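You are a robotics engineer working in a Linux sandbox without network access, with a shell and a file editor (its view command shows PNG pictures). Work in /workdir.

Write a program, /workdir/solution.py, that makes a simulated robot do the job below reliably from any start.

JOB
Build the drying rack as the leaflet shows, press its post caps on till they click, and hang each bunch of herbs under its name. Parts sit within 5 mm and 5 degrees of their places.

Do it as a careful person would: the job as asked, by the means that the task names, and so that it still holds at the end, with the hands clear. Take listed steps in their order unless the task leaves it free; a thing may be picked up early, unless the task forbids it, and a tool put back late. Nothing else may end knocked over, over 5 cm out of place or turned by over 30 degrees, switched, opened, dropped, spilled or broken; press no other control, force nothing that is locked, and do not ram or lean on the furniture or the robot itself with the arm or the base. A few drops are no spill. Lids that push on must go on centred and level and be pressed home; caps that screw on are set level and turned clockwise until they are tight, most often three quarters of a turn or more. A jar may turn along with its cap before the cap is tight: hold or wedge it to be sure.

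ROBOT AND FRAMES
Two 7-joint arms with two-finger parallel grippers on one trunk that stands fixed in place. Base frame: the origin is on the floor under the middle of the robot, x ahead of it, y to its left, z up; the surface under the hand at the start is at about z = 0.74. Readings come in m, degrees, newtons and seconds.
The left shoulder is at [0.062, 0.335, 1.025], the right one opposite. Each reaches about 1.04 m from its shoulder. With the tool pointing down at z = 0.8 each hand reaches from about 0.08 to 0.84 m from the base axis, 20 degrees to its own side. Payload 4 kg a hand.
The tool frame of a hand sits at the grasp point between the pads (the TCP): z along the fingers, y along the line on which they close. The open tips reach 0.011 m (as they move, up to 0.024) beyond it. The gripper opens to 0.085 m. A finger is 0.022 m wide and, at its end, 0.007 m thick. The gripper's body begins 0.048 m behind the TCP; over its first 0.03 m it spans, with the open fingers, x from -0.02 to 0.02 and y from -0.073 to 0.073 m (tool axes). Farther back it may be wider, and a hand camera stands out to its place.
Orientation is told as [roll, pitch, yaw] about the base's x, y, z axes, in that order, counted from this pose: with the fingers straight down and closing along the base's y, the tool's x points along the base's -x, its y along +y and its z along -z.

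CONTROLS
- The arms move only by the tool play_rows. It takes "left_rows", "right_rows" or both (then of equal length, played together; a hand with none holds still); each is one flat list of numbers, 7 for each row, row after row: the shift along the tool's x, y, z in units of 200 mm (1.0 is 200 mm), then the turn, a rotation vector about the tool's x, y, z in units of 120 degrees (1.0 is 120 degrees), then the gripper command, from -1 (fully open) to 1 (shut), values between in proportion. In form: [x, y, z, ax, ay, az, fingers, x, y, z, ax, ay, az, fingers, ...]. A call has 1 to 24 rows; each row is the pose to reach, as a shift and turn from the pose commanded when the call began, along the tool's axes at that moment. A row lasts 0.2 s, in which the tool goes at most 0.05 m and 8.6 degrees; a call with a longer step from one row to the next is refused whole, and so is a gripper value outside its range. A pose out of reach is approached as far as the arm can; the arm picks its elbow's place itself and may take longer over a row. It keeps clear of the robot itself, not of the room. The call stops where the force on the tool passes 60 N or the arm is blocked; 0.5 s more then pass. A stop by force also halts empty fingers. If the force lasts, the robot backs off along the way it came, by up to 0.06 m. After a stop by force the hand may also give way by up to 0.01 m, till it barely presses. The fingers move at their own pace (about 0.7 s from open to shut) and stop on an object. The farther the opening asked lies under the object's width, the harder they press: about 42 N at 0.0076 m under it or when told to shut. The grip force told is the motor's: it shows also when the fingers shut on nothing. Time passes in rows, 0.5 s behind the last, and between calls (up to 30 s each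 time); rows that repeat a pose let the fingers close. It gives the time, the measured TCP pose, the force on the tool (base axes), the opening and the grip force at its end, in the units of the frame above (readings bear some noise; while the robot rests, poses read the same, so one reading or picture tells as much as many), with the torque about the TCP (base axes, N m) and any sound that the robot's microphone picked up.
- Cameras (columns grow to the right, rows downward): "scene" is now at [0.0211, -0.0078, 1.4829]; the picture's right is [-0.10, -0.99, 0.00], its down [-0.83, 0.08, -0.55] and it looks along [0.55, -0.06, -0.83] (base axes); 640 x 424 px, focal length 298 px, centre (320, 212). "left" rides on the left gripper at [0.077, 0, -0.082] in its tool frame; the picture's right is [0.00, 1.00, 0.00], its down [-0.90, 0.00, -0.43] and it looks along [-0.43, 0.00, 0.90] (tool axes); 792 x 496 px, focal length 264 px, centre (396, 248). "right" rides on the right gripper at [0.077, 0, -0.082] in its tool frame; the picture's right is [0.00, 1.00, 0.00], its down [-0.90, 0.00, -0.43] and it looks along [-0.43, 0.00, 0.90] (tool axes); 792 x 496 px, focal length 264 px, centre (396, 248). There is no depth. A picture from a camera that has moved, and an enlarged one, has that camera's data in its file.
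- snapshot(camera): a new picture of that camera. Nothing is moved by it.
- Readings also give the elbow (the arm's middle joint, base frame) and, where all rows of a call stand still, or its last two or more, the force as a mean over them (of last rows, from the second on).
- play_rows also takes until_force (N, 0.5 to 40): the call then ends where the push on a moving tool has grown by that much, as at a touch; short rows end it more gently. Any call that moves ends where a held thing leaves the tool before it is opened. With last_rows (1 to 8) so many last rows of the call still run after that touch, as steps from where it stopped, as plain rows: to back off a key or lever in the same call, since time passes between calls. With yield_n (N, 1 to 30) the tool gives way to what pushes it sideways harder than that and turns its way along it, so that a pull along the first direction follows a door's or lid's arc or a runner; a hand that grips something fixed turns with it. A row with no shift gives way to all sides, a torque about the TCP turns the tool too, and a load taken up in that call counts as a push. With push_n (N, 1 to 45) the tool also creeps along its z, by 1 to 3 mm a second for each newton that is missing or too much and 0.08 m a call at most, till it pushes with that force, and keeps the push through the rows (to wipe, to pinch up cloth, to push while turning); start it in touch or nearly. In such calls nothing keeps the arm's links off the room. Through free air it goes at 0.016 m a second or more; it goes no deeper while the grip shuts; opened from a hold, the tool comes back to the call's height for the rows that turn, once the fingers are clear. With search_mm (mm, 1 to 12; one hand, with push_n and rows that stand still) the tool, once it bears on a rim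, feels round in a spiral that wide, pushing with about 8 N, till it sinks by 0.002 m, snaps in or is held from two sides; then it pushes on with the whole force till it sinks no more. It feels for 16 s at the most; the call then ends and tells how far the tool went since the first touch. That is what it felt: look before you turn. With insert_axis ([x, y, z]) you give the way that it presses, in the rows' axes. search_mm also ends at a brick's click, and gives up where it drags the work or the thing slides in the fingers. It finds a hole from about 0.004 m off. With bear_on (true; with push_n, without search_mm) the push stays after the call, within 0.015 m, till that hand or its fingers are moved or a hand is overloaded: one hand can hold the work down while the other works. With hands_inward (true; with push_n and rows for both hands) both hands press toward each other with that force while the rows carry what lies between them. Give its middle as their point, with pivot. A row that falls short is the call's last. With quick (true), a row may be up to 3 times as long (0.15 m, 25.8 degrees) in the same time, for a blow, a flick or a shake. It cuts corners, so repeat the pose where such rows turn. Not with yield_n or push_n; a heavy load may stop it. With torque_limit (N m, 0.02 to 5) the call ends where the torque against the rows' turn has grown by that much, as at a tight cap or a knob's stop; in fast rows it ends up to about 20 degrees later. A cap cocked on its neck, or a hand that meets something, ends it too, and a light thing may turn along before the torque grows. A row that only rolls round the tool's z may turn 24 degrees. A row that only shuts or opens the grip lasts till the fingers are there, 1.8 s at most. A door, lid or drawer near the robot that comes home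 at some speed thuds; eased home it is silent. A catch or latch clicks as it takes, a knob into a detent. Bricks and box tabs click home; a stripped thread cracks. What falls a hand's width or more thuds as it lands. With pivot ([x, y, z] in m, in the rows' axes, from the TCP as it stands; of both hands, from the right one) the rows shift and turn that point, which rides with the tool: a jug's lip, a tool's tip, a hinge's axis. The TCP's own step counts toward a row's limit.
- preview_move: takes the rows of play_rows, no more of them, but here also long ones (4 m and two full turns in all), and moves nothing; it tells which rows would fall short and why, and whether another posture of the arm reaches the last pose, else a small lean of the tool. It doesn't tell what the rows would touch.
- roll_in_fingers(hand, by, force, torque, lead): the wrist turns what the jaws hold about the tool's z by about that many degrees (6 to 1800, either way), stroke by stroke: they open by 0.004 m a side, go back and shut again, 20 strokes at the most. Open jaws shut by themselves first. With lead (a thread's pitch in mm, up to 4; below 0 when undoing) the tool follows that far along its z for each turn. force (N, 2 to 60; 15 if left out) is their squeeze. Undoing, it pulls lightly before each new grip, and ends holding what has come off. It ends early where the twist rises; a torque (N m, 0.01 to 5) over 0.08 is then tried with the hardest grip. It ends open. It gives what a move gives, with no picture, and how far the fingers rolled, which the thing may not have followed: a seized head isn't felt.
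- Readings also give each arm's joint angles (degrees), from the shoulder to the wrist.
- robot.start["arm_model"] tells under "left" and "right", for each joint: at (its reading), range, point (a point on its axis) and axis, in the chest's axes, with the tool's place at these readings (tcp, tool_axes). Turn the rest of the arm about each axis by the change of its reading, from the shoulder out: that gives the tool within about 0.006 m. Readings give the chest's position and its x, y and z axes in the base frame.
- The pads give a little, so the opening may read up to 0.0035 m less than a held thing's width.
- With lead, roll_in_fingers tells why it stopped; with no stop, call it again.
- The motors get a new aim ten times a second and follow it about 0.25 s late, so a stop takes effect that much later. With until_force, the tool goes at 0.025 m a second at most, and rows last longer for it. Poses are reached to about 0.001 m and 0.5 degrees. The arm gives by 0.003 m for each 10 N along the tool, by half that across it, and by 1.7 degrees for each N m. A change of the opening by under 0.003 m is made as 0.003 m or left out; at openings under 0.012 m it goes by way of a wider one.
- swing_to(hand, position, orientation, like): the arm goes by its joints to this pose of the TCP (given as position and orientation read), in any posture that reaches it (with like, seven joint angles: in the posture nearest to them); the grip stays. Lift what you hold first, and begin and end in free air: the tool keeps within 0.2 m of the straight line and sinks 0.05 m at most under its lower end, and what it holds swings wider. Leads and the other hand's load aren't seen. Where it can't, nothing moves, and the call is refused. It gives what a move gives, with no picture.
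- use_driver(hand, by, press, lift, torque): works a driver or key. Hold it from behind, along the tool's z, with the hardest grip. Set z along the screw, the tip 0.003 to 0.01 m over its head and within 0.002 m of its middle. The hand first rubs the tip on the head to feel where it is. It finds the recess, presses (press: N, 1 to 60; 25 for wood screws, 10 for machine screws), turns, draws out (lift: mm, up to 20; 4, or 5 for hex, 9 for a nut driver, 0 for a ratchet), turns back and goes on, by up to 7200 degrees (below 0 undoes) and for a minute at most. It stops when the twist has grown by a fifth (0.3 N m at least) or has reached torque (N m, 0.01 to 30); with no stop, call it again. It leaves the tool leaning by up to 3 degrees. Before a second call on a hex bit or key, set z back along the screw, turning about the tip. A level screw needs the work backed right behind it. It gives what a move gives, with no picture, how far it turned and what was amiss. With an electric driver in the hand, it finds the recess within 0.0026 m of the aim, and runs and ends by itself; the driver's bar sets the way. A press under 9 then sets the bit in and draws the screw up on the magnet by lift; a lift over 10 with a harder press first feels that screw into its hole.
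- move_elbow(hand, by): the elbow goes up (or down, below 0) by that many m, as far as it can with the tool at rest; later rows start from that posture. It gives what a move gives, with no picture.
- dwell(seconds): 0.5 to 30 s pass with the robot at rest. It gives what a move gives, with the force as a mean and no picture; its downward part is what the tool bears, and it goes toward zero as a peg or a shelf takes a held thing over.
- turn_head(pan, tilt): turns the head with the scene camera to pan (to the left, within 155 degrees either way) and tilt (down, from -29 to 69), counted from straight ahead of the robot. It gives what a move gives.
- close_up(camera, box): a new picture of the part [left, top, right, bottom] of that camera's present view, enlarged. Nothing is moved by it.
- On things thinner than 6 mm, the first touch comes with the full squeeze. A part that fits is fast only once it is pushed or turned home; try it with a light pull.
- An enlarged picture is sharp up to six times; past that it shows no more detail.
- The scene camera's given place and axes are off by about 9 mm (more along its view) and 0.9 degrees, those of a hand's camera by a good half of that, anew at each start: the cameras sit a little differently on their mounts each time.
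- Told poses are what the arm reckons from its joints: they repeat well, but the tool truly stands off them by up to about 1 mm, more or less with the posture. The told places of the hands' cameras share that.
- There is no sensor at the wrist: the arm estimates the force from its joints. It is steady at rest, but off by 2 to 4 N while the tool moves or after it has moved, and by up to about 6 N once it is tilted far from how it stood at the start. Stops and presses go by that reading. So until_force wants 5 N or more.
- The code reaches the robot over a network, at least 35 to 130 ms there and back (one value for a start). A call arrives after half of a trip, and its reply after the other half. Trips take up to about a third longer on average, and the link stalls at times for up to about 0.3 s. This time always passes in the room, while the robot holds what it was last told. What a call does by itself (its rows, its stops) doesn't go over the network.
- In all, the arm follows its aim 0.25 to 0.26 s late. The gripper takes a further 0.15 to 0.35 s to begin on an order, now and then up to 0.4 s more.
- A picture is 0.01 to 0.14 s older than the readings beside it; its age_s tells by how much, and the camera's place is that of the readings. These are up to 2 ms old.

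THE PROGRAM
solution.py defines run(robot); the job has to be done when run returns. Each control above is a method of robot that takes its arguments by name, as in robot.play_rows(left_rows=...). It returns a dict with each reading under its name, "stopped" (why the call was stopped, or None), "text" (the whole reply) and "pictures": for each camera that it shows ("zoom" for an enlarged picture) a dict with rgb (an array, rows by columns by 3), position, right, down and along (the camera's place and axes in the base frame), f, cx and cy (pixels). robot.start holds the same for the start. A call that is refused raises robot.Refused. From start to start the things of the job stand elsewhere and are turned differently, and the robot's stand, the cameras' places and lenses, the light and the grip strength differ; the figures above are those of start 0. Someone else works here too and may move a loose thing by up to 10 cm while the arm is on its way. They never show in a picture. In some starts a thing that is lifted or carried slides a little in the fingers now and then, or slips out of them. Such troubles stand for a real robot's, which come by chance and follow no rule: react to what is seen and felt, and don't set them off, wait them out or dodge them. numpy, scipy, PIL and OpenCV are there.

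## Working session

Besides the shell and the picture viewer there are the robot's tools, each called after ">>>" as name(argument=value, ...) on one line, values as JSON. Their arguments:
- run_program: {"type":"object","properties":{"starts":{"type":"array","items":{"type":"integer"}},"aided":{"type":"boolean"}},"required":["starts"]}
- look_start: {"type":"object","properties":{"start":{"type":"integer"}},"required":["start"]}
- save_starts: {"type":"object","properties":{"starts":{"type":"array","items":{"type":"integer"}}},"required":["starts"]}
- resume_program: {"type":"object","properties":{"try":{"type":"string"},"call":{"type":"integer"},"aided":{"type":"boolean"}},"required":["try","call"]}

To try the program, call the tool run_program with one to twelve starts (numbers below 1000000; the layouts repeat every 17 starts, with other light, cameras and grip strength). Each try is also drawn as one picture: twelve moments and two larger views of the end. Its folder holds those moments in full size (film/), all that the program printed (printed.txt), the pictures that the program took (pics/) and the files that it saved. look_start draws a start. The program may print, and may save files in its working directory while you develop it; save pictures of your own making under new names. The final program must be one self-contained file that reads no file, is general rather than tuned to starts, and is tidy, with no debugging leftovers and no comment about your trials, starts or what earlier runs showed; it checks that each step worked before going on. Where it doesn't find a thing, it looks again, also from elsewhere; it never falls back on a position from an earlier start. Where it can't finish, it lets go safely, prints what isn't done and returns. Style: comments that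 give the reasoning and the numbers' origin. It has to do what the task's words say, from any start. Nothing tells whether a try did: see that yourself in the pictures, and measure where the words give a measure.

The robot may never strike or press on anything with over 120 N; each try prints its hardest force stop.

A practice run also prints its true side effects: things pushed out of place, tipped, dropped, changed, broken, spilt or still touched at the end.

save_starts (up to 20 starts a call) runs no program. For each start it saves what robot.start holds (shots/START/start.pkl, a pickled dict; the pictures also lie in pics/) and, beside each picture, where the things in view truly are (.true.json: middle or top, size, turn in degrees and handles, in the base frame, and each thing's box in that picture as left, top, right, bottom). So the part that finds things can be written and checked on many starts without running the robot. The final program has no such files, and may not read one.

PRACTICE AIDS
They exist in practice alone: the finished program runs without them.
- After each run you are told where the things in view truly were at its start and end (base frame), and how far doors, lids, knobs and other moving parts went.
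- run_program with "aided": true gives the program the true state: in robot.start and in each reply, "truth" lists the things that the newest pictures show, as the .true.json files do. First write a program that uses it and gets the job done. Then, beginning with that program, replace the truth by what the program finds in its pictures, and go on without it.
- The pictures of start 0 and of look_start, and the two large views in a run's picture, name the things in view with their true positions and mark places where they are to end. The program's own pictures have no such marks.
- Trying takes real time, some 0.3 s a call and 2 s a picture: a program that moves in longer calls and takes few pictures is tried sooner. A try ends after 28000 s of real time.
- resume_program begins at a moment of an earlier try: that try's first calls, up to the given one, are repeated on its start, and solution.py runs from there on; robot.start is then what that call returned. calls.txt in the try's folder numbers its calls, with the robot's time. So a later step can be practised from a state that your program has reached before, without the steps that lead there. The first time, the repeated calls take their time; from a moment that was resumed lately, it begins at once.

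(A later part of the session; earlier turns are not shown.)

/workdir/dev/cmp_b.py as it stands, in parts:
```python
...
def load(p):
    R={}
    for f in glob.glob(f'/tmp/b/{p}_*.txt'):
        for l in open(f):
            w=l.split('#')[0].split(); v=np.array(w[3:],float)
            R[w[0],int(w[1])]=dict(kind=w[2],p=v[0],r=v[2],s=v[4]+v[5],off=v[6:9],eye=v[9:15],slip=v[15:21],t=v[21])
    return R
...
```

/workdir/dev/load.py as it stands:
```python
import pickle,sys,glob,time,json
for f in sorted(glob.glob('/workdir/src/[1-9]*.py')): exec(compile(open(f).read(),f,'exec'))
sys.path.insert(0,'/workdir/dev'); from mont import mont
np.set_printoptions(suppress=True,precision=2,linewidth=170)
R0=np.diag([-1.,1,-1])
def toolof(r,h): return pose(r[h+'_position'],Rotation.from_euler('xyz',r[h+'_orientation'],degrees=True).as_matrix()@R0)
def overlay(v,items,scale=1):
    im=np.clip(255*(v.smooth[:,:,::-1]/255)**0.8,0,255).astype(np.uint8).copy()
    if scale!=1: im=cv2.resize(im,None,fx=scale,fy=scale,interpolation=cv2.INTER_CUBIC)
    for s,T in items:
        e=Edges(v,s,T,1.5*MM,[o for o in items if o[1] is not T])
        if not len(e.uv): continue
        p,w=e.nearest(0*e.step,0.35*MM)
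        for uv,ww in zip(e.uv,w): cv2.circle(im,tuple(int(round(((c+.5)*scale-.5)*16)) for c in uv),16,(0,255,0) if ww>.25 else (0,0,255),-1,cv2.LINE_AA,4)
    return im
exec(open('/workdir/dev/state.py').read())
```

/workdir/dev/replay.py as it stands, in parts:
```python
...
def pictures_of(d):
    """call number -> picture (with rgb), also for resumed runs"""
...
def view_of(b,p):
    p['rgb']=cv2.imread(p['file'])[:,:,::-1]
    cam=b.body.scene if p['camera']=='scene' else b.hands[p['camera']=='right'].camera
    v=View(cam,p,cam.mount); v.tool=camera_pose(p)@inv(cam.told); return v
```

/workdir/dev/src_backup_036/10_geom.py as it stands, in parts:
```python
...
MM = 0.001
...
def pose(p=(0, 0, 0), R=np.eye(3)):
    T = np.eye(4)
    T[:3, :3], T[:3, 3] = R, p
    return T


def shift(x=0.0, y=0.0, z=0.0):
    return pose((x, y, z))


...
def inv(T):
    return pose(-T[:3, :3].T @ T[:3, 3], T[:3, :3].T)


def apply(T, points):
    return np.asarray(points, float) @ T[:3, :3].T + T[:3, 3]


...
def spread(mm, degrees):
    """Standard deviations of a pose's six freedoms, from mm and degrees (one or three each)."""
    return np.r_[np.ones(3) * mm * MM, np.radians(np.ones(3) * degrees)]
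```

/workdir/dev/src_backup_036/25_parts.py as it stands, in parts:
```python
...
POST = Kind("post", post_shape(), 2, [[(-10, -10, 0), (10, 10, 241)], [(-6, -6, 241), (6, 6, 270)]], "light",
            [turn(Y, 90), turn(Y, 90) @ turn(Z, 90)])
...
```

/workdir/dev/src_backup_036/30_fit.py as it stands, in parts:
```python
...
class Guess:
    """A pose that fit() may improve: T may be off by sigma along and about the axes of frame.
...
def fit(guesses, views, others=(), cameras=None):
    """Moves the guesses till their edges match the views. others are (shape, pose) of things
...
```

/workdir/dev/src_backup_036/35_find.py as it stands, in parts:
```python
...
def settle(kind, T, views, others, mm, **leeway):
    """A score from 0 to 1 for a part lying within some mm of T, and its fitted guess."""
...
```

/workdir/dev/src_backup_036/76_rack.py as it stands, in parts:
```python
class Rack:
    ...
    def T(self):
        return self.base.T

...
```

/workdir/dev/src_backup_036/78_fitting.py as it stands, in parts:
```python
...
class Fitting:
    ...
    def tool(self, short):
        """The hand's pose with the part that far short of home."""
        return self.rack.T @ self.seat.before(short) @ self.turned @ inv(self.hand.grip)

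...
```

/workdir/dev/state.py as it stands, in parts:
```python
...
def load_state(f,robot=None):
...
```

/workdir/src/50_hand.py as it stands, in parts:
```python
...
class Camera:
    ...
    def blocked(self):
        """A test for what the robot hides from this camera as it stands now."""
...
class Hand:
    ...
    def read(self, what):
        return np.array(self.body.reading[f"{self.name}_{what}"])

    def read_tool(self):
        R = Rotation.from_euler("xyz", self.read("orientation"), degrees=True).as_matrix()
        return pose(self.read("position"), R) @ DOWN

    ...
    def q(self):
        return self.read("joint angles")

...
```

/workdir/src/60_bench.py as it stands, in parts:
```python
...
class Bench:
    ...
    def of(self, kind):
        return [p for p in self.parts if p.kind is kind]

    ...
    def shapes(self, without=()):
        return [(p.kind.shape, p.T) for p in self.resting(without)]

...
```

View /workdir/pics/m.png

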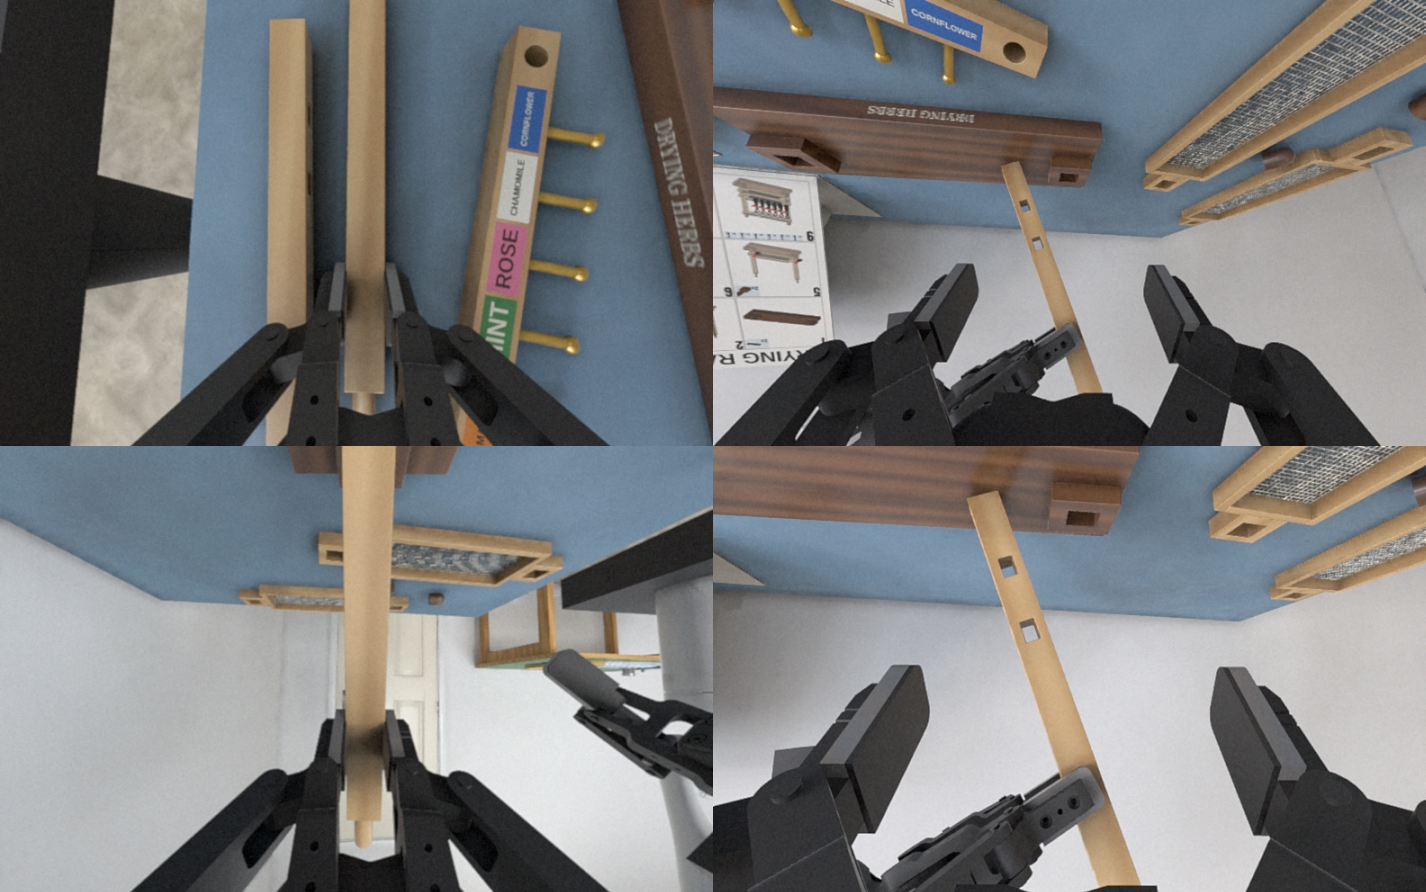

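```bash
cd /workdir; P=1 timeout 500 python3 dev/t_cf2.py runs/038_start147 | head -8 | cut -c1-200; grep -E '^\[(52|57|60|64) ' runs/038_start147/notes.txt | cut -c1-200; python3 dev/pic.py pics/m.png 0.9 2 038_start147:52,60; sed -n '/^def settle/,/^def look_alikes/p' src/35_find.py; sed -n '/^class Guess/,$p' src/30_fit.py
```

```text
038_start147 60 post  True 0.79 0.76 old 0.76 ang 0 0 tilt 90 -90 [13. 13. 12. 11. 10. 10.] 2.4
038_start147 64 post felt True 0.95 0.94 old 0.94 ang 0 0 tilt 90 -90 [0 0] 0.0
038_start147 95 post  True 0.73 0.65 old 0.05 ang 0 0 tilt 90 -88 [9. 7. 7. 6. 6. 4.] 2.0
038_start147 139 post  True 0.87 0.83 old 0.83 ang 0 0 tilt 90 -88 [17. 14. 12. 11.  9.  8.] 2.4
038_start147 143 post felt True 0.92 0.96 old 0.96 ang 0 0 tilt 90 -88 [0 0] 0.0
[52 150s] others 15.58 [15.58 14.95 12.58 10.61 10.48]
[52 150s] confirm post 0.7 0.82 65 [-0.8   0.37 -0.65 -0.08  0.02 -0.  ]
[57 158s] others 15.01 [15.01 12.43 11.92 11.67 11.4 ]
[57 158s] confirm post 0.7 0.81 64 [-0.47  0.17  0.42  0.01  0.01 -0.  ]
[57 158s] TROUBLE the fingers met something on their way to the post
[57 158s] CHECKPOINT 0
[57 158s] fill the left post right 3.8 [ 0.4  -0.05  0.75]
[57 158s] rows right 2 to [ 27.38  31.58  17.   123.35 -68.17  41.46 135.86] strain 0.11 0.1
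[60 162s] others 13.4 [13.4  12.75 10.44 10.3  10.12]
[60 162s] confirm post 0.79 0.76 70 [-0.89  0.37 -0.13 -0.03  0.01  0.  ]
[64 169s] confirm post 0.95 0.94 52 [-0.67 -0.2   0.03 -0.01  0.04  0.  ]
def settle(kind, T, views, others, mm, **leeway):
    """A score from 0 to 1 for a part lying within some mm of T, and its fitted guess."""
    guess = lying(kind, T, mm, mm / 2 if kind.length > 0.2 else 10 if kind is CAP else 5, **leeway)
    fit([guess], views, others)
    if kind is POST:
        guess.T = on_its_face(guess.T, views, others)
    return likeness(kind, guess.T, views, others) * (0.5 + 0.5 * guess.share), guess


def settle_aslant(kind, poses, views, others):
    """The good fits of a part that has fallen with one end onto another, some 20 mm high, near
    one of these poses. With so much freedom, half of the edges may match by chance."""
    rng, tilt, tries = np.random.default_rng(0), min(10, np.degrees(0.01 / kind.length)), []
    for T in itertools.islice(itertools.cycle(poses), 100):
        middle, raised = pose(apply(T, kind.middle)), shift(z=rng.uniform(0, 0.012))
        T = raised @ middle @ twist(rng.normal(size=6) * spread(2, 1.5 * tilt)) @ inv(middle) @ T
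        tries.append(settle(kind, T, views, others, 3.0, height=4.0, tilt=tilt))
    return [t for t in tries if t[1].share > 0.65]


def look_alikes(kind, place, rests):
class Guess:
    """A pose that fit() may improve: T may be off by sigma along and about the axes of frame.
    With a shape it is a part's pose, and keep may choose the edges to go by. Without one it is
    the correction of a camera's place, in the camera's own axes."""

    def __init__(self, shape, T, sigma, frame, keep=None):
        self.shape, self.T, self.sigma, self.frame, self.keep = shape, T, np.maximum(sigma, 1e-6), frame, keep
        self.shown = 0    # how many pieces of its edges are in view
        self.share = 0.0  # of these, how many were found where the pose puts them
        self.score = 0.0  # the same as a sum, to choose between poses that show more or fewer edges

    def at(self, x):
        return self.frame @ twist(x) @ inv(self.frame) @ self.T

    def reach(self):
        """How far its edges may lie from where they are expected."""
        points = 0.7 * Z[None] if self.shape is None else apply(self.T, self.shape.edges(Z)[0])
        if self.keep is not None:
            points = points[self.keep(apply(inv(self.T), points))]
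        lever = np.linalg.norm(apply(inv(self.frame), points), axis=1).max(initial=0)
        return 2.5 * max(self.sigma[:3].max(), lever * self.sigma[3:].max())


def fit(guesses, views, others=(), cameras=None):
    """Moves the guesses till their edges match the views. others are (shape, pose) of things
    that may hide them; cameras maps a camera to the guess of its correction."""
    cameras = cameras or {}
    unknowns = list(guesses) + list(cameras.values())
    slot = {id(u): slice(6 * i, 6 * i + 6) for i, u in enumerate(unknowns)}
    sigma = np.concatenate([u.sigma for u in unknowns])
    x = np.zeros(len(sigma))
    told = {id(v): v.T for v in views}

    def eye(view, x):
        camera = cameras.get(view.camera)
        return told[id(view)] if camera is None else told[id(view)] @ camera.at(x[slot[id(camera)]])

    def offsets(guess, edges, x):
        return edges.offsets(guess.at(x[slot[id(guess)]]), eye(edges.view, x))

    def measure(reach):
        """All edge pieces, with how each moves with the unknowns."""
        pieces, rows = [], []
        for view in views:
            view.T = eye(view, x)
            for g in guesses:
                rest = list(others) + [(o.shape, o.at(x[slot[id(o)]])) for o in guesses if o is not g]
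                edges = Edges(view, g.shape, g.at(x[slot[id(g)]]), reach(g), rest, g.keep)
                if len(edges.uv):
                    J = np.zeros((len(edges.uv), len(x)))
                    for u in filter(None, (g, cameras.get(view.camera))):
                        spot = np.eye(len(x))[slot[id(u)]]
                        J[:, slot[id(u)]] = slopes(lambda d: offsets(g, edges, x + d @ spot), 6)
                    pieces.append((g, edges))
                    rows.append(J)
        return pieces, np.vstack(rows or [np.zeros((0, len(x)))])

    def search(group, reach):
        pieces, J = measure(reach)
        for u in group:
            mine = np.abs(J[:, slot[id(u)]]).sum(1) > 0
            ends = np.cumsum([len(e.uv) for _, e in pieces])
            edges = [e for (_, e), end in zip(pieces, ends) if mine[end - 1]]
            if edges:
                x[slot[id(u)]] += best_offset(edges, J[mine][:, slot[id(u)]], u.sigma)

    loose = [c for c in cameras.values() if c.reach() > 3 * MM]
    if loose:
        search(loose, lambda g: min(max(c.reach() for c in loose), 45 * MM))
    search(guesses, lambda g: np.clip(g.reach(), 2 * MM, 20 * MM))
    found = {}
    for reach in (3 * MM, 1.5 * MM):
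        pieces, J = measure(lambda g: reach)
        if not pieces:
            break
        noise = np.concatenate([e.noise for _, e in pieces])
        for width in np.geomspace(reach / 3, 0.35 * MM, 4):
            now = [offsets(g, e, x) for g, e in pieces]
            found = {(id(g), id(e)): e.nearest(o, width) for (g, e), o in zip(pieces, now)}
            place, weight = np.hstack(list(found.values()))
            # Neighbouring pieces share their errors, so four count as one against the prior.
            w = weight / noise ** 2 / 4
            pull = J.T @ (w * (place - np.concatenate(now))) - x / sigma ** 2
            x += np.linalg.solve(J.T * w @ J + np.diag(sigma ** -2), pull)
    for view in views:
        view.T = eye(view, x)
    for u in unknowns:
        weights = np.concatenate([w for (owner, _), (_, w) in found.items() if owner == id(u)] or [[]])
        u.T, u.shown = u.at(x[slot[id(u)]]), len(weights)
        u.share, u.score = np.sum(weights > 0.25) / max(u.shown, 8), np.sum(weights - 0.3)
```

View /workdir/pics/m.png

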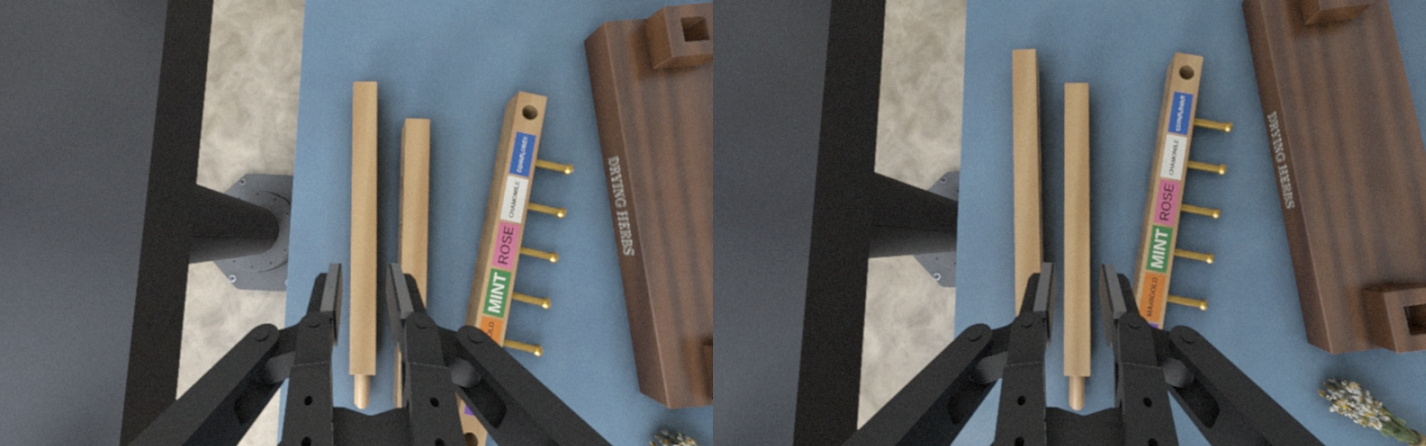

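```bash
cd /workdir; cat > dev/t_felt.py <<'E'
"""t_felt.py runs...: for each felt check of a long part, how much better any slid pose matches"""
import os
os.environ['OMP_NUM_THREADS']=os.environ['OPENBLAS_NUM_THREADS']='1'
exec(open('/workdir/dev/replay.py').read())
import re
cv2.setNumThreads(1)
def note(*a): pass
def show(*a): pass
for d in sys.argv[1:]:
    start,L=pickle.load(open(d+'/log.pkl','rb')); pics=pictures_of(d)
    notes=[(int(l.split()[0][1:]),l.split()[2:]) for l in open(d+'/notes.txt') if re.match(r'\[\d+ \d+s\] ',l)]
    B=None; state=0
    for n,w in notes:
        if w[0]=='CHECKPOINT': state=n; B=None; felt=False; k=0
        if w[0]=='took': felt=True
        if w[0]=='confirm' and state and w[1] in os.environ.get('K','post'):
            k+=1
            if k>2: continue
            if B is None: B=load_state(f'{d}/state_{state}.pkl')
            kind=globals()[w[1].upper()]; b=B.bench
            B.body.reading=[r for _,_,r in L[:n] if 'time' in r][-1]
            for h in B.hands: h.tool=h.read_tool()
            v=view_of(B,pics[n]); v.camera.hand.tool=v.tool; v.blocked=v.camera.blocked()
            tcp=(v.tool@shift(z=0.08*(not felt)))[:3,3]
            ps=[p for p in b.of(kind) if not p.seat and np.linalg.norm((p.middle-tcp)[:2])<max(0.05,kind.length/2)]
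            if not ps: continue
            p=min(ps,key=lambda p:np.linalg.norm((p.middle-tcp)[:2])); others=b.shapes([p])
            s,g=settle(kind,p.T,[v],others,2.0)
            if not felt: p.T=g.T; continue
            along=p.T[:3,np.ptp(kind.corners,axis=0).argmax()]
            R=[settle(kind,pose(0.01*i*along)@p.T,[v],others,2.0)[1] for i in range(-10,11)]
            R=[(r.score,apply(inv(g.T),r.T[:3,3])@(g.T[:3,:3].T@along)*1000,r.share,r.shown) for r in R]
            R=sorted([r for r in R if abs(r[1])>8],reverse=True)[:2]
            ends=[]
            if kind is POST:
              for keep in (lambda q:q[:,2]<1*MM, lambda q:q[:,2]>240*MM):
                e=Guess(kind.shape,g.T,spread(0.5,0.1),g.T,keep); fit([e],[v],others); ends.append((e.shown,round(e.share*max(e.shown,8))))
            print(d[5:],n,kind.name,np.round([g.score,g.share,g.shown],2),np.round(R,1).tolist(),ends,flush=True)
E
(timeout 550 python3 dev/t_felt.py runs/038_start14[4-9] runs/037_start13[2-5] > /tmp/a.txt &  timeout 550 python3 dev/t_felt.py runs/038_start15[0-5] runs/037_start13[6-9] > /tmp/b.txt; wait); cat /tmp/a.txt /tmp/b.txt | cut -c1-170
```

```text
038_start144 65 post [26.94  0.95 58.  ] [[25.2, -22.0, 0.8, 66.0], [24.6, -32.0, 0.8, 66.0]] [(3, 3), (0, 0)]
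038_start145 76 post [32.29  0.95 58.  ] [[28.3, -31.9, 0.8, 67.0], [28.2, -12.6, 0.8, 65.0]] [(3, 3), (0, 0)]
038_start146 93 post [25.04  0.94 78.  ] [[24.2, -9.7, 0.8, 80.0], [22.3, 10.3, 0.8, 74.0]] [(2, 2), (6, 6)]
038_start146 97 post [30.6   0.93 61.  ] [[28.4, -39.8, 0.9, 64.0], [28.3, -19.8, 0.9, 66.0]] [(3, 3), (0, 0)]
038_start146 138 post [30.03  0.91 57.  ] [[33.0, -30.0, 0.9, 62.0], [32.4, -40.0, 0.9, 60.0]] [(0, 0), (0, 0)]
038_start147 64 post [18.2   0.94 52.  ] [[25.5, -40.0, 1.0, 67.0], [24.3, -60.0, 1.0, 65.0]] [(3, 0), (0, 0)]
038_start147 143 post [21.5   0.96 52.  ] [[19.6, -10.6, 0.8, 57.0], [19.0, -60.5, 0.8, 61.0]] [(3, 3), (0, 0)]
038_start148 137 post [19.04  0.98 52.  ] [[15.5, -10.5, 0.9, 57.0], [15.1, -40.5, 0.8, 58.0]] [(3, 3), (0, 0)]
038_start149 101 post [26.36  0.96 56.  ] [[23.7, -10.5, 0.9, 62.0], [22.2, -20.5, 0.8, 66.0]] [(3, 3), (0, 0)]
037_start132 51 post [19.54  0.9  62.  ] [[17.2, 10.0, 0.8, 59.0], [16.6, -11.2, 0.8, 68.0]] [(2, 2), (0, 0)]
037_start132 55 post [23.71  0.95 57.  ] [[21.2, -10.3, 0.8, 63.0], [20.9, -20.6, 0.8, 67.0]] [(4, 4), (0, 0)]
037_start132 66 post [-12.94   0.22  85.  ] [[-1.8, 99.1, 0.2, 17.0], [-3.9, 91.0, 0.1, 17.0]] [(6, 0), (0, 0)]
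037_start132 107 post [23.02  0.95 57.  ] [[19.4, -10.3, 0.8, 63.0], [19.4, -30.5, 0.8, 66.0]] [(4, 4), (0, 0)]
037_start133 95 post [30.52  0.95 75.  ] [[29.0, -30.7, 0.9, 79.0], [28.0, -10.5, 0.9, 81.0]] [(4, 4), (0, 0)]
037_start134 62 post [28.36  0.88 59.  ] [[25.0, -10.0, 0.8, 64.0], [24.5, -20.0, 0.7, 67.0]] [(3, 3), (0, 0)]
037_start134 108 post [21.93  0.98 55.  ] [[18.9, -10.6, 0.8, 60.0], [18.5, -30.6, 0.9, 62.0]] [(3, 3), (0, 0)]
037_start135 97 post [ 4.76  0.63 63.  ] [[3.8, 30.1, 0.5, 45.0], [3.5, -10.0, 0.5, 68.0]] [(3, 3), (0, 0)]
038_start150 70 post [40.73  0.89 80.  ] [[36.1, -9.2, 0.8, 82.0], [35.8, -29.2, 0.8, 84.0]] [(0, 0), (7, 5)]
038_start150 84 post [31.41  0.94 62.  ] [[29.0, -10.3, 0.8, 68.0], [28.1, -30.3, 0.8, 70.0]] [(3, 3), (0, 0)]
038_start150 118 post [31.57  0.92 62.  ] [[28.1, -11.1, 0.8, 68.0], [28.0, -21.2, 0.8, 70.0]] [(3, 3), (0, 0)]
038_start151 74 post [25.73  0.97 62.  ] [[21.3, -18.6, 0.8, 73.0], [20.3, -8.6, 0.9, 65.0]] [(3, 3), (0, 0)]
038_start151 111 post [35.8   0.97 74.  ] [[36.6, 11.3, 0.9, 79.0], [36.2, 21.3, 0.9, 78.0]] [(3, 3), (0, 0)]
038_start151 127 post [29.59  0.95 60.  ] [[27.8, -11.1, 0.9, 65.0], [27.0, -21.0, 0.9, 67.0]] [(3, 2), (0, 0)]
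038_start151 314 post [28.17  0.9  67.  ] [[25.3, -20.7, 0.9, 66.0], [24.9, -10.4, 0.9, 63.0]] [(3, 2), (0, 0)]
038_start151 482 post [26.46  0.95 59.  ] [[25.9, -11.1, 0.9, 66.0], [24.8, -31.1, 0.8, 66.0]] [(3, 2), (0, 0)]
038_start151 648 post [27.91  0.93 67.  ] [[25.4, -10.3, 0.9, 62.0], [25.3, -20.8, 0.8, 72.0]] [(3, 2), (0, 0)]
038_start152 96 post [20.72  0.96 54.  ] [[17.7, -10.8, 0.9, 58.0], [16.2, 9.2, 0.9, 50.0]] [(3, 3), (0, 0)]
038_start153 81 post [32.53  1.   60.  ] [[34.6, -30.0, 1.0, 64.0], [34.2, -40.0, 1.0, 63.0]] [(0, 0), (0, 0)]
038_start154 65 post [29.6  1.  52. ] [[27.9, -50.4, 1.0, 54.0], [27.6, -20.4, 1.0, 54.0]] [(3, 3), (0, 0)]
038_start155 67 post [32.64  0.98 80.  ] [[27.4, 9.8, 0.9, 78.0], [27.2, -8.6, 0.9, 80.0]] [(2, 2), (8, 6)]
038_start155 71 post [28.68  0.97 61.  ] [[25.9, -10.8, 0.9, 67.0], [25.5, -40.6, 0.9, 68.0]] [(3, 3), (0, 0)]
038_start155 117 post [28.77  0.97 59.  ] [[26.3, -40.6, 0.9, 68.0], [26.2, -10.6, 0.9, 66.0]] [(3, 3), (0, 0)]
037_start136 70 post [25.99  0.99 72.  ] [[24.7, -9.6, 0.9, 74.0], [23.1, 10.4, 0.9, 69.0]] [(2, 2), (4, 4)]
037_start136 74 post [27.27  0.96 56.  ] [[23.7, -10.2, 0.8, 60.0], [22.9, -30.3, 0.8, 65.0]] [(3, 3), (0, 0)]
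037_start136 108 post [26.28  0.93 56.  ] [[26.4, -20.2, 0.9, 60.0], [25.6, -40.2, 0.9, 61.0]] [(3, 3), (0, 0)]
037_start137 58 post [22.78  0.96 54.  ] [[22.0, -20.3, 0.9, 57.0], [21.4, -10.3, 0.9, 58.0]] [(3, 3), (0, 0)]
037_start138 119 post [ 6.94  0.6  60.  ] [[5.9, 19.9, 0.6, 50.0], [5.3, -10.0, 0.5, 64.0]] [(3, 0), (0, 0)]
037_start139 77 post [26.85  0.93 68.  ] [[26.3, 10.0, 0.9, 66.0], [25.5, 20.0, 0.9, 64.0]] [(2, 2), (2, 2)]
037_start139 81 post [26.33  0.98 54.  ] [[22.7, -10.8, 0.9, 59.0], [20.9, 9.2, 0.9, 50.0]] [(3, 3), (0, 0)]
037_start139 121 post [26.19  1.   52.  ] [[23.5, -30.8, 0.9, 60.0], [23.0, -20.8, 0.9, 59.0]] [(3, 3), (0, 0)]
```

```bash
cd /workdir; ls; wc -l src/*; cat src/60_bench.py
```

```text
dev
pics
runs
shots
solution.py
src
start0
    94 src/10_geom.py
   123 src/20_shape.py
   178 src/25_parts.py
   231 src/30_fit.py
   268 src/35_find.py
   115 src/40_kin.py
    52 src/45_clear.py
   366 src/50_hand.py
   104 src/55_holds.py
   190 src/60_bench.py
   335 src/70_handling.py
    54 src/75_site.py
   101 src/76_rack.py
   204 src/78_fitting.py
   322 src/80_build.py
  2737 total
# ---------------------------------------------------------------- the table and what lies on it

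# The robot's own trunk with its deck, and the mast that carries its head.
TRUNK = np.array([[(-0.2, -0.42, 0), (0.13, 0.42, 0.89)], [(-0.1, -0.08, 0), (0.08, 0.08, 1.6)]])


class Part:
    """One part of the kit at the pose T. Once it is built in, seat is its pose in the rack's frame."""

    def __init__(self, kind, T):
        self.kind, self.T, self.seat = kind, T, None
        self.colour = None    # of a bunch's flowers, or of each of the rail's labels
        self.tried = []       # the hands and grips by which it has been taken where it lies
        self.fittings = 0     # how often it has been offered to the rack in its present grip
        self.balked = []      # the hands that have failed to build it in
        self.checked = False  # for the base: whether its front has been told from its back
        self.clicked = False  # for a cap: whether it has been heard to snap on

    @property
    def middle(self):
        return apply(self.T, self.kind.middle)


class Bench:
    """What is known of the table and the parts."""

    def __init__(self, body):
        self.body, self.parts, self.level = body, [], TABLE
        self.plan = self.top = None  # a grid over the table, and the cells where its top is open
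        self.reserved = []           # the room that each seat of the rack will take, as (boxes, pose)
        self.furniture = []          # as (boxes, pose) too
        self.last_seen = None        # where the part lost last had been

    def lose(self, part):
        self.parts.remove(part)
        self.last_seen = part.middle

    def of(self, kind):
        return [p for p in self.parts if p.kind is kind]

    def resting(self, without=()):
        held = [hand.load for hand in self.body.hands]
        return [p for p in self.parts if p not in held and p not in without]

    def loose(self):
        """The parts that lie on the table, waiting to be built in."""
        return [p for p in self.resting() if p.kind is not BASE and not p.seat]

    def shapes(self, without=()):
        return [(p.kind.shape, p.T) for p in self.resting(without)]

    def carried(self):
        return [(hand.load.kind.shape, hand.tool @ hand.grip) for hand in self.body.hands if hand.load]

    def obstacles(self, without=(), arm=None, balls=(), also=()):
        """The furniture and the parts, with an arm or other balls if given, and also other (boxes, pose)."""
        things = [(p.kind.bulk, p.T) for p in self.resting(without)] + [(TRUNK, np.eye(4))] + self.furniture
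        return Obstacles(things + list(also), arm.balls(arm.q)[0] if arm else balls)

    def near(self, kind, T, margin):
        """The loose parts within a margin of where a kind of part would lie at T."""
        outline = self.plan.outline(kind, T, margin)
        return [p for p in self.loose() if (self.covered([p], 0) & outline).any()]

    def covered(self, parts, margin):
        mask = np.zeros(self.plan.shape, bool)
        for part in parts:
            mask |= self.plan.outline(part.kind, part.T, margin)
        return mask

    def bare(self, views, plan):
        """The cells in wide stretches (50 cm2) of bare table."""
        mask = colours(views, plan.points(self.level), of="things").reshape(plan.shape) < 0.3
        patches = label(binary_opening(mask, iterations=2))[0]
        mask = (patches > 0) & (np.bincount(patches.ravel())[patches] * plan.cell ** 2 > 0.005)
        if not mask.any():
            raise Trouble("no table is in view")
        return mask

    def sketch(self, view):
        """Takes the table's corners from a view of the head camera. Until the parts are known,
        all that lies on it counts as 50 mm high, and its back as taken by the leaflet."""
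        plan = Plan((0.15, -1.0), (1.4, 1.0), 5 * MM)
        lo, hi = np.percentile(plan.point(np.argwhere(self.bare([view], plan))), (0.3, 99.7), axis=0)
        self.plan = Plan(lo - 0.04, hi + 0.04, 3 * MM)
        self.furniture = [(np.array([[(lo[0], -2, 0), (2, 2, self.level + 0.05)], [(hi[0], -2, 0), (2, 2, 2)],
                                     [(lo[0] + 0.4, -2, 0), (2, (lo[1] + hi[1]) / 2, self.level + 0.26)]]), np.eye(4))]
        return lo, hi

    def furnish(self, views):
        """Takes the open table top from the hands' views. What ends it short of the wall is the
        leaflet, which becomes a row of boxes. It is 0.31 m tall and leans back by over 30 degrees."""
        plan = self.plan
        seen = self.bare(views, plan) | self.covered(self.parts, 5 * MM)
        taken = binary_opening(hull(seen) & ~seen, np.ones((15, 15)))  # patches over 45 mm wide
        self.top = hull(seen) & (np.cumsum(taken, axis=0) == 0)
        ends = np.where(self.top, np.arange(plan.shape[0])[:, None], 0).max(0)
        front, wall = plan.point(np.argwhere(self.top).min(0))[0], plan.point((ends.max(), 0))[0]
        # The finger tips have to come close to the table, so its box ends 8 mm lower.
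        table = [(front, -2, 0), (2, 2, self.level - 8 * MM)]
        self.furniture = [(np.array([table, [(wall, -2, 0), (2, 2, 2)]]), np.eye(4))]
        for i, strip in enumerate(np.array_split(np.flatnonzero(self.top.sum(0) > 0.3 / plan.cell), 48)):
            (x, y0, _), (_, y1, _) = plan.point([(ends[strip].min(), strip[0]), (0, strip[-1] + 1)])
            if x < wall - 0.03:  # the first reaches on over the next table, which has a leaflet too
                box = [(0, y0 if i else -2, 0), (0.2, y1, 0.33)]
                self.furniture.append((np.array([box]), shift(x, 0, self.level) @ turn(Y, 28)))

    def things(self, views):
        """A map of how surely something lies on each cell, apart from the rack."""
        standing = [(p.kind.shape, p.T) for p in self.resting() if p.seat is not None]
        things = colours(views, self.plan.points(self.level + 0.01), standing, "things").reshape(self.plan.shape)
        return np.where(self.top, np.nan_to_num(things, nan=0.3), np.nan).astype(np.float32)

    def missing(self):
        return [kind for kind in KINDS if len(self.of(kind)) < kind.count]

    def search(self, views, tumbled=False):
        """Looks in these views for the parts that are missing; tumbled ones may lie on any side."""
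        things = self.things(views)
        for kind in self.missing():
            things[self.covered(self.resting(), 4 * MM)] = 0.3
            rests, count = kind.rests if tumbled else kind.rests[:1], kind.count - len(self.of(kind))
            for T in spot(kind, rests, views, self.plan, things, self.level, self.shapes(), count):
                part = Part(kind, T)
                part.colour = flowers(T, views) if kind is BUNCH else labels(T, views) if kind is RAIL else None
                self.parts.append(part)

    def calibrate(self, views, parts, mm):
        """Fits parts and cameras together. A hand's camera may only turn about its TCP, since it is
        already set on the pads."""
        cameras = {v.camera: Guess(None, np.eye(4), spread(0.3, 0.25), inv(v.camera.on_tool)) for v in views}
        guesses = [lying(p.kind, p.T, mm, mm / 3, 1.5) for p in parts]
        fit(guesses, views, self.shapes(parts), cameras)
        for camera, guess in cameras.items():
            camera.mount = camera.mount @ guess.T
            note("camera", camera.name, untwist(camera.mount) / spread(1, 1), np.array([g.share for g in guesses]))  # dev
        for part, guess in zip(parts, guesses):
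            part.T = guess.T
        self.level = np.median([apply(p.T, p.kind.corners)[:, 2].min() for p in parts])

    def take_stock(self, views):
        """Finds the kit in the hands' first views, and by it their cameras' places."""
        for hand in self.body.hands:
            hand.camera.correct(calibrate_on_pads(hand.camera, views), views)
        for view in views:
            tones(view)
        for camera, change in reconcile(views, self.plan.points(self.level + 8 * MM)[::3]).items():
            camera.correct(change, views)
            note("rough", camera.name, untwist(camera.mount) / spread(1, 1))  # dev
        self.top = hull(self.bare(views, self.plan))
        things = self.things(views)
        rough = []
        for kind in (BASE, SCREEN):
            rest = kind.rests[0]
            poses = [place @ rest for place in candidates(kind, rest, self.plan, things, self.level, 4)]
            rough += [Part(kind, T) for T in sorted(poses, key=lambda T: -likeness(kind, T, views))[:kind.count]]
        if not rough:
            raise Trouble("no kit is in view")
        self.calibrate(views, rough, 3.0)
        self.search(views)
        self.calibrate(views, [p for p in self.parts if p.kind.length > 0.2] or rough, 1.0)

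    def confirm(self, part, views, felt=False):
        """Fits a lying part anew in close views, and tells whether it is still there. A right pose
        finds over half of its edges. More are wanted where glare takes its colour, and of a long
        part, whose sides also match when it has moved along them, unless the fingers have felt it."""
        kind, others = part.kind, self.shapes([part])
        place = shift(*part.middle[:2], self.level) @ turn(Z, kind.lie(part.T)[1])
        poses, long = look_alikes(kind, place, kind.rests), kind.length > 0.2
        along = part.T[:3, np.ptp(kind.corners, axis=0).argmax()]
        slid = [pose(0.01 * step * along) @ T for step in (range(-10, 11) if long else [0]) for T in poses]

        def improved(old, tries):
            note("others", old[1].score, np.array(sorted(t[1].score for t in tries)[:-6:-1]))  # dev
            better = [t for t in tries if t[1].score > old[1].score + 2 + 0.03 * old[1].shown]
            return max(better or [old], key=lambda t: t[1].score)

        score, guess = settle(kind, part.T, views, others, 2.0)
        # A post matches well even end for end or with its shoulder for its foot, so those are always tried.
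        if guess.share < 0.5 or not felt and (guess.share < (0.85 if long else 0.7) or kind is POST):
            score, guess = improved((score, guess), [settle(kind, T, views, others, 2.0) for T in slid])
        if guess.share < (0.5 if felt else 0.62):
            score, guess = improved((score, guess), settle_aslant(kind, [part.T] + poses, views, others))
        note("confirm", part.kind.name, score, guess.share, guess.shown, untwist(inv(part.T) @ guess.T) / spread(1, 1))  # dev
        doubtful = not felt and (long or score <= LIKELY)
        there = guess.share > (0.62 if doubtful else 0.45) and (score > LIKELY or guess.shown > 30)
        if there:
            part.T = guess.T
        return there
```

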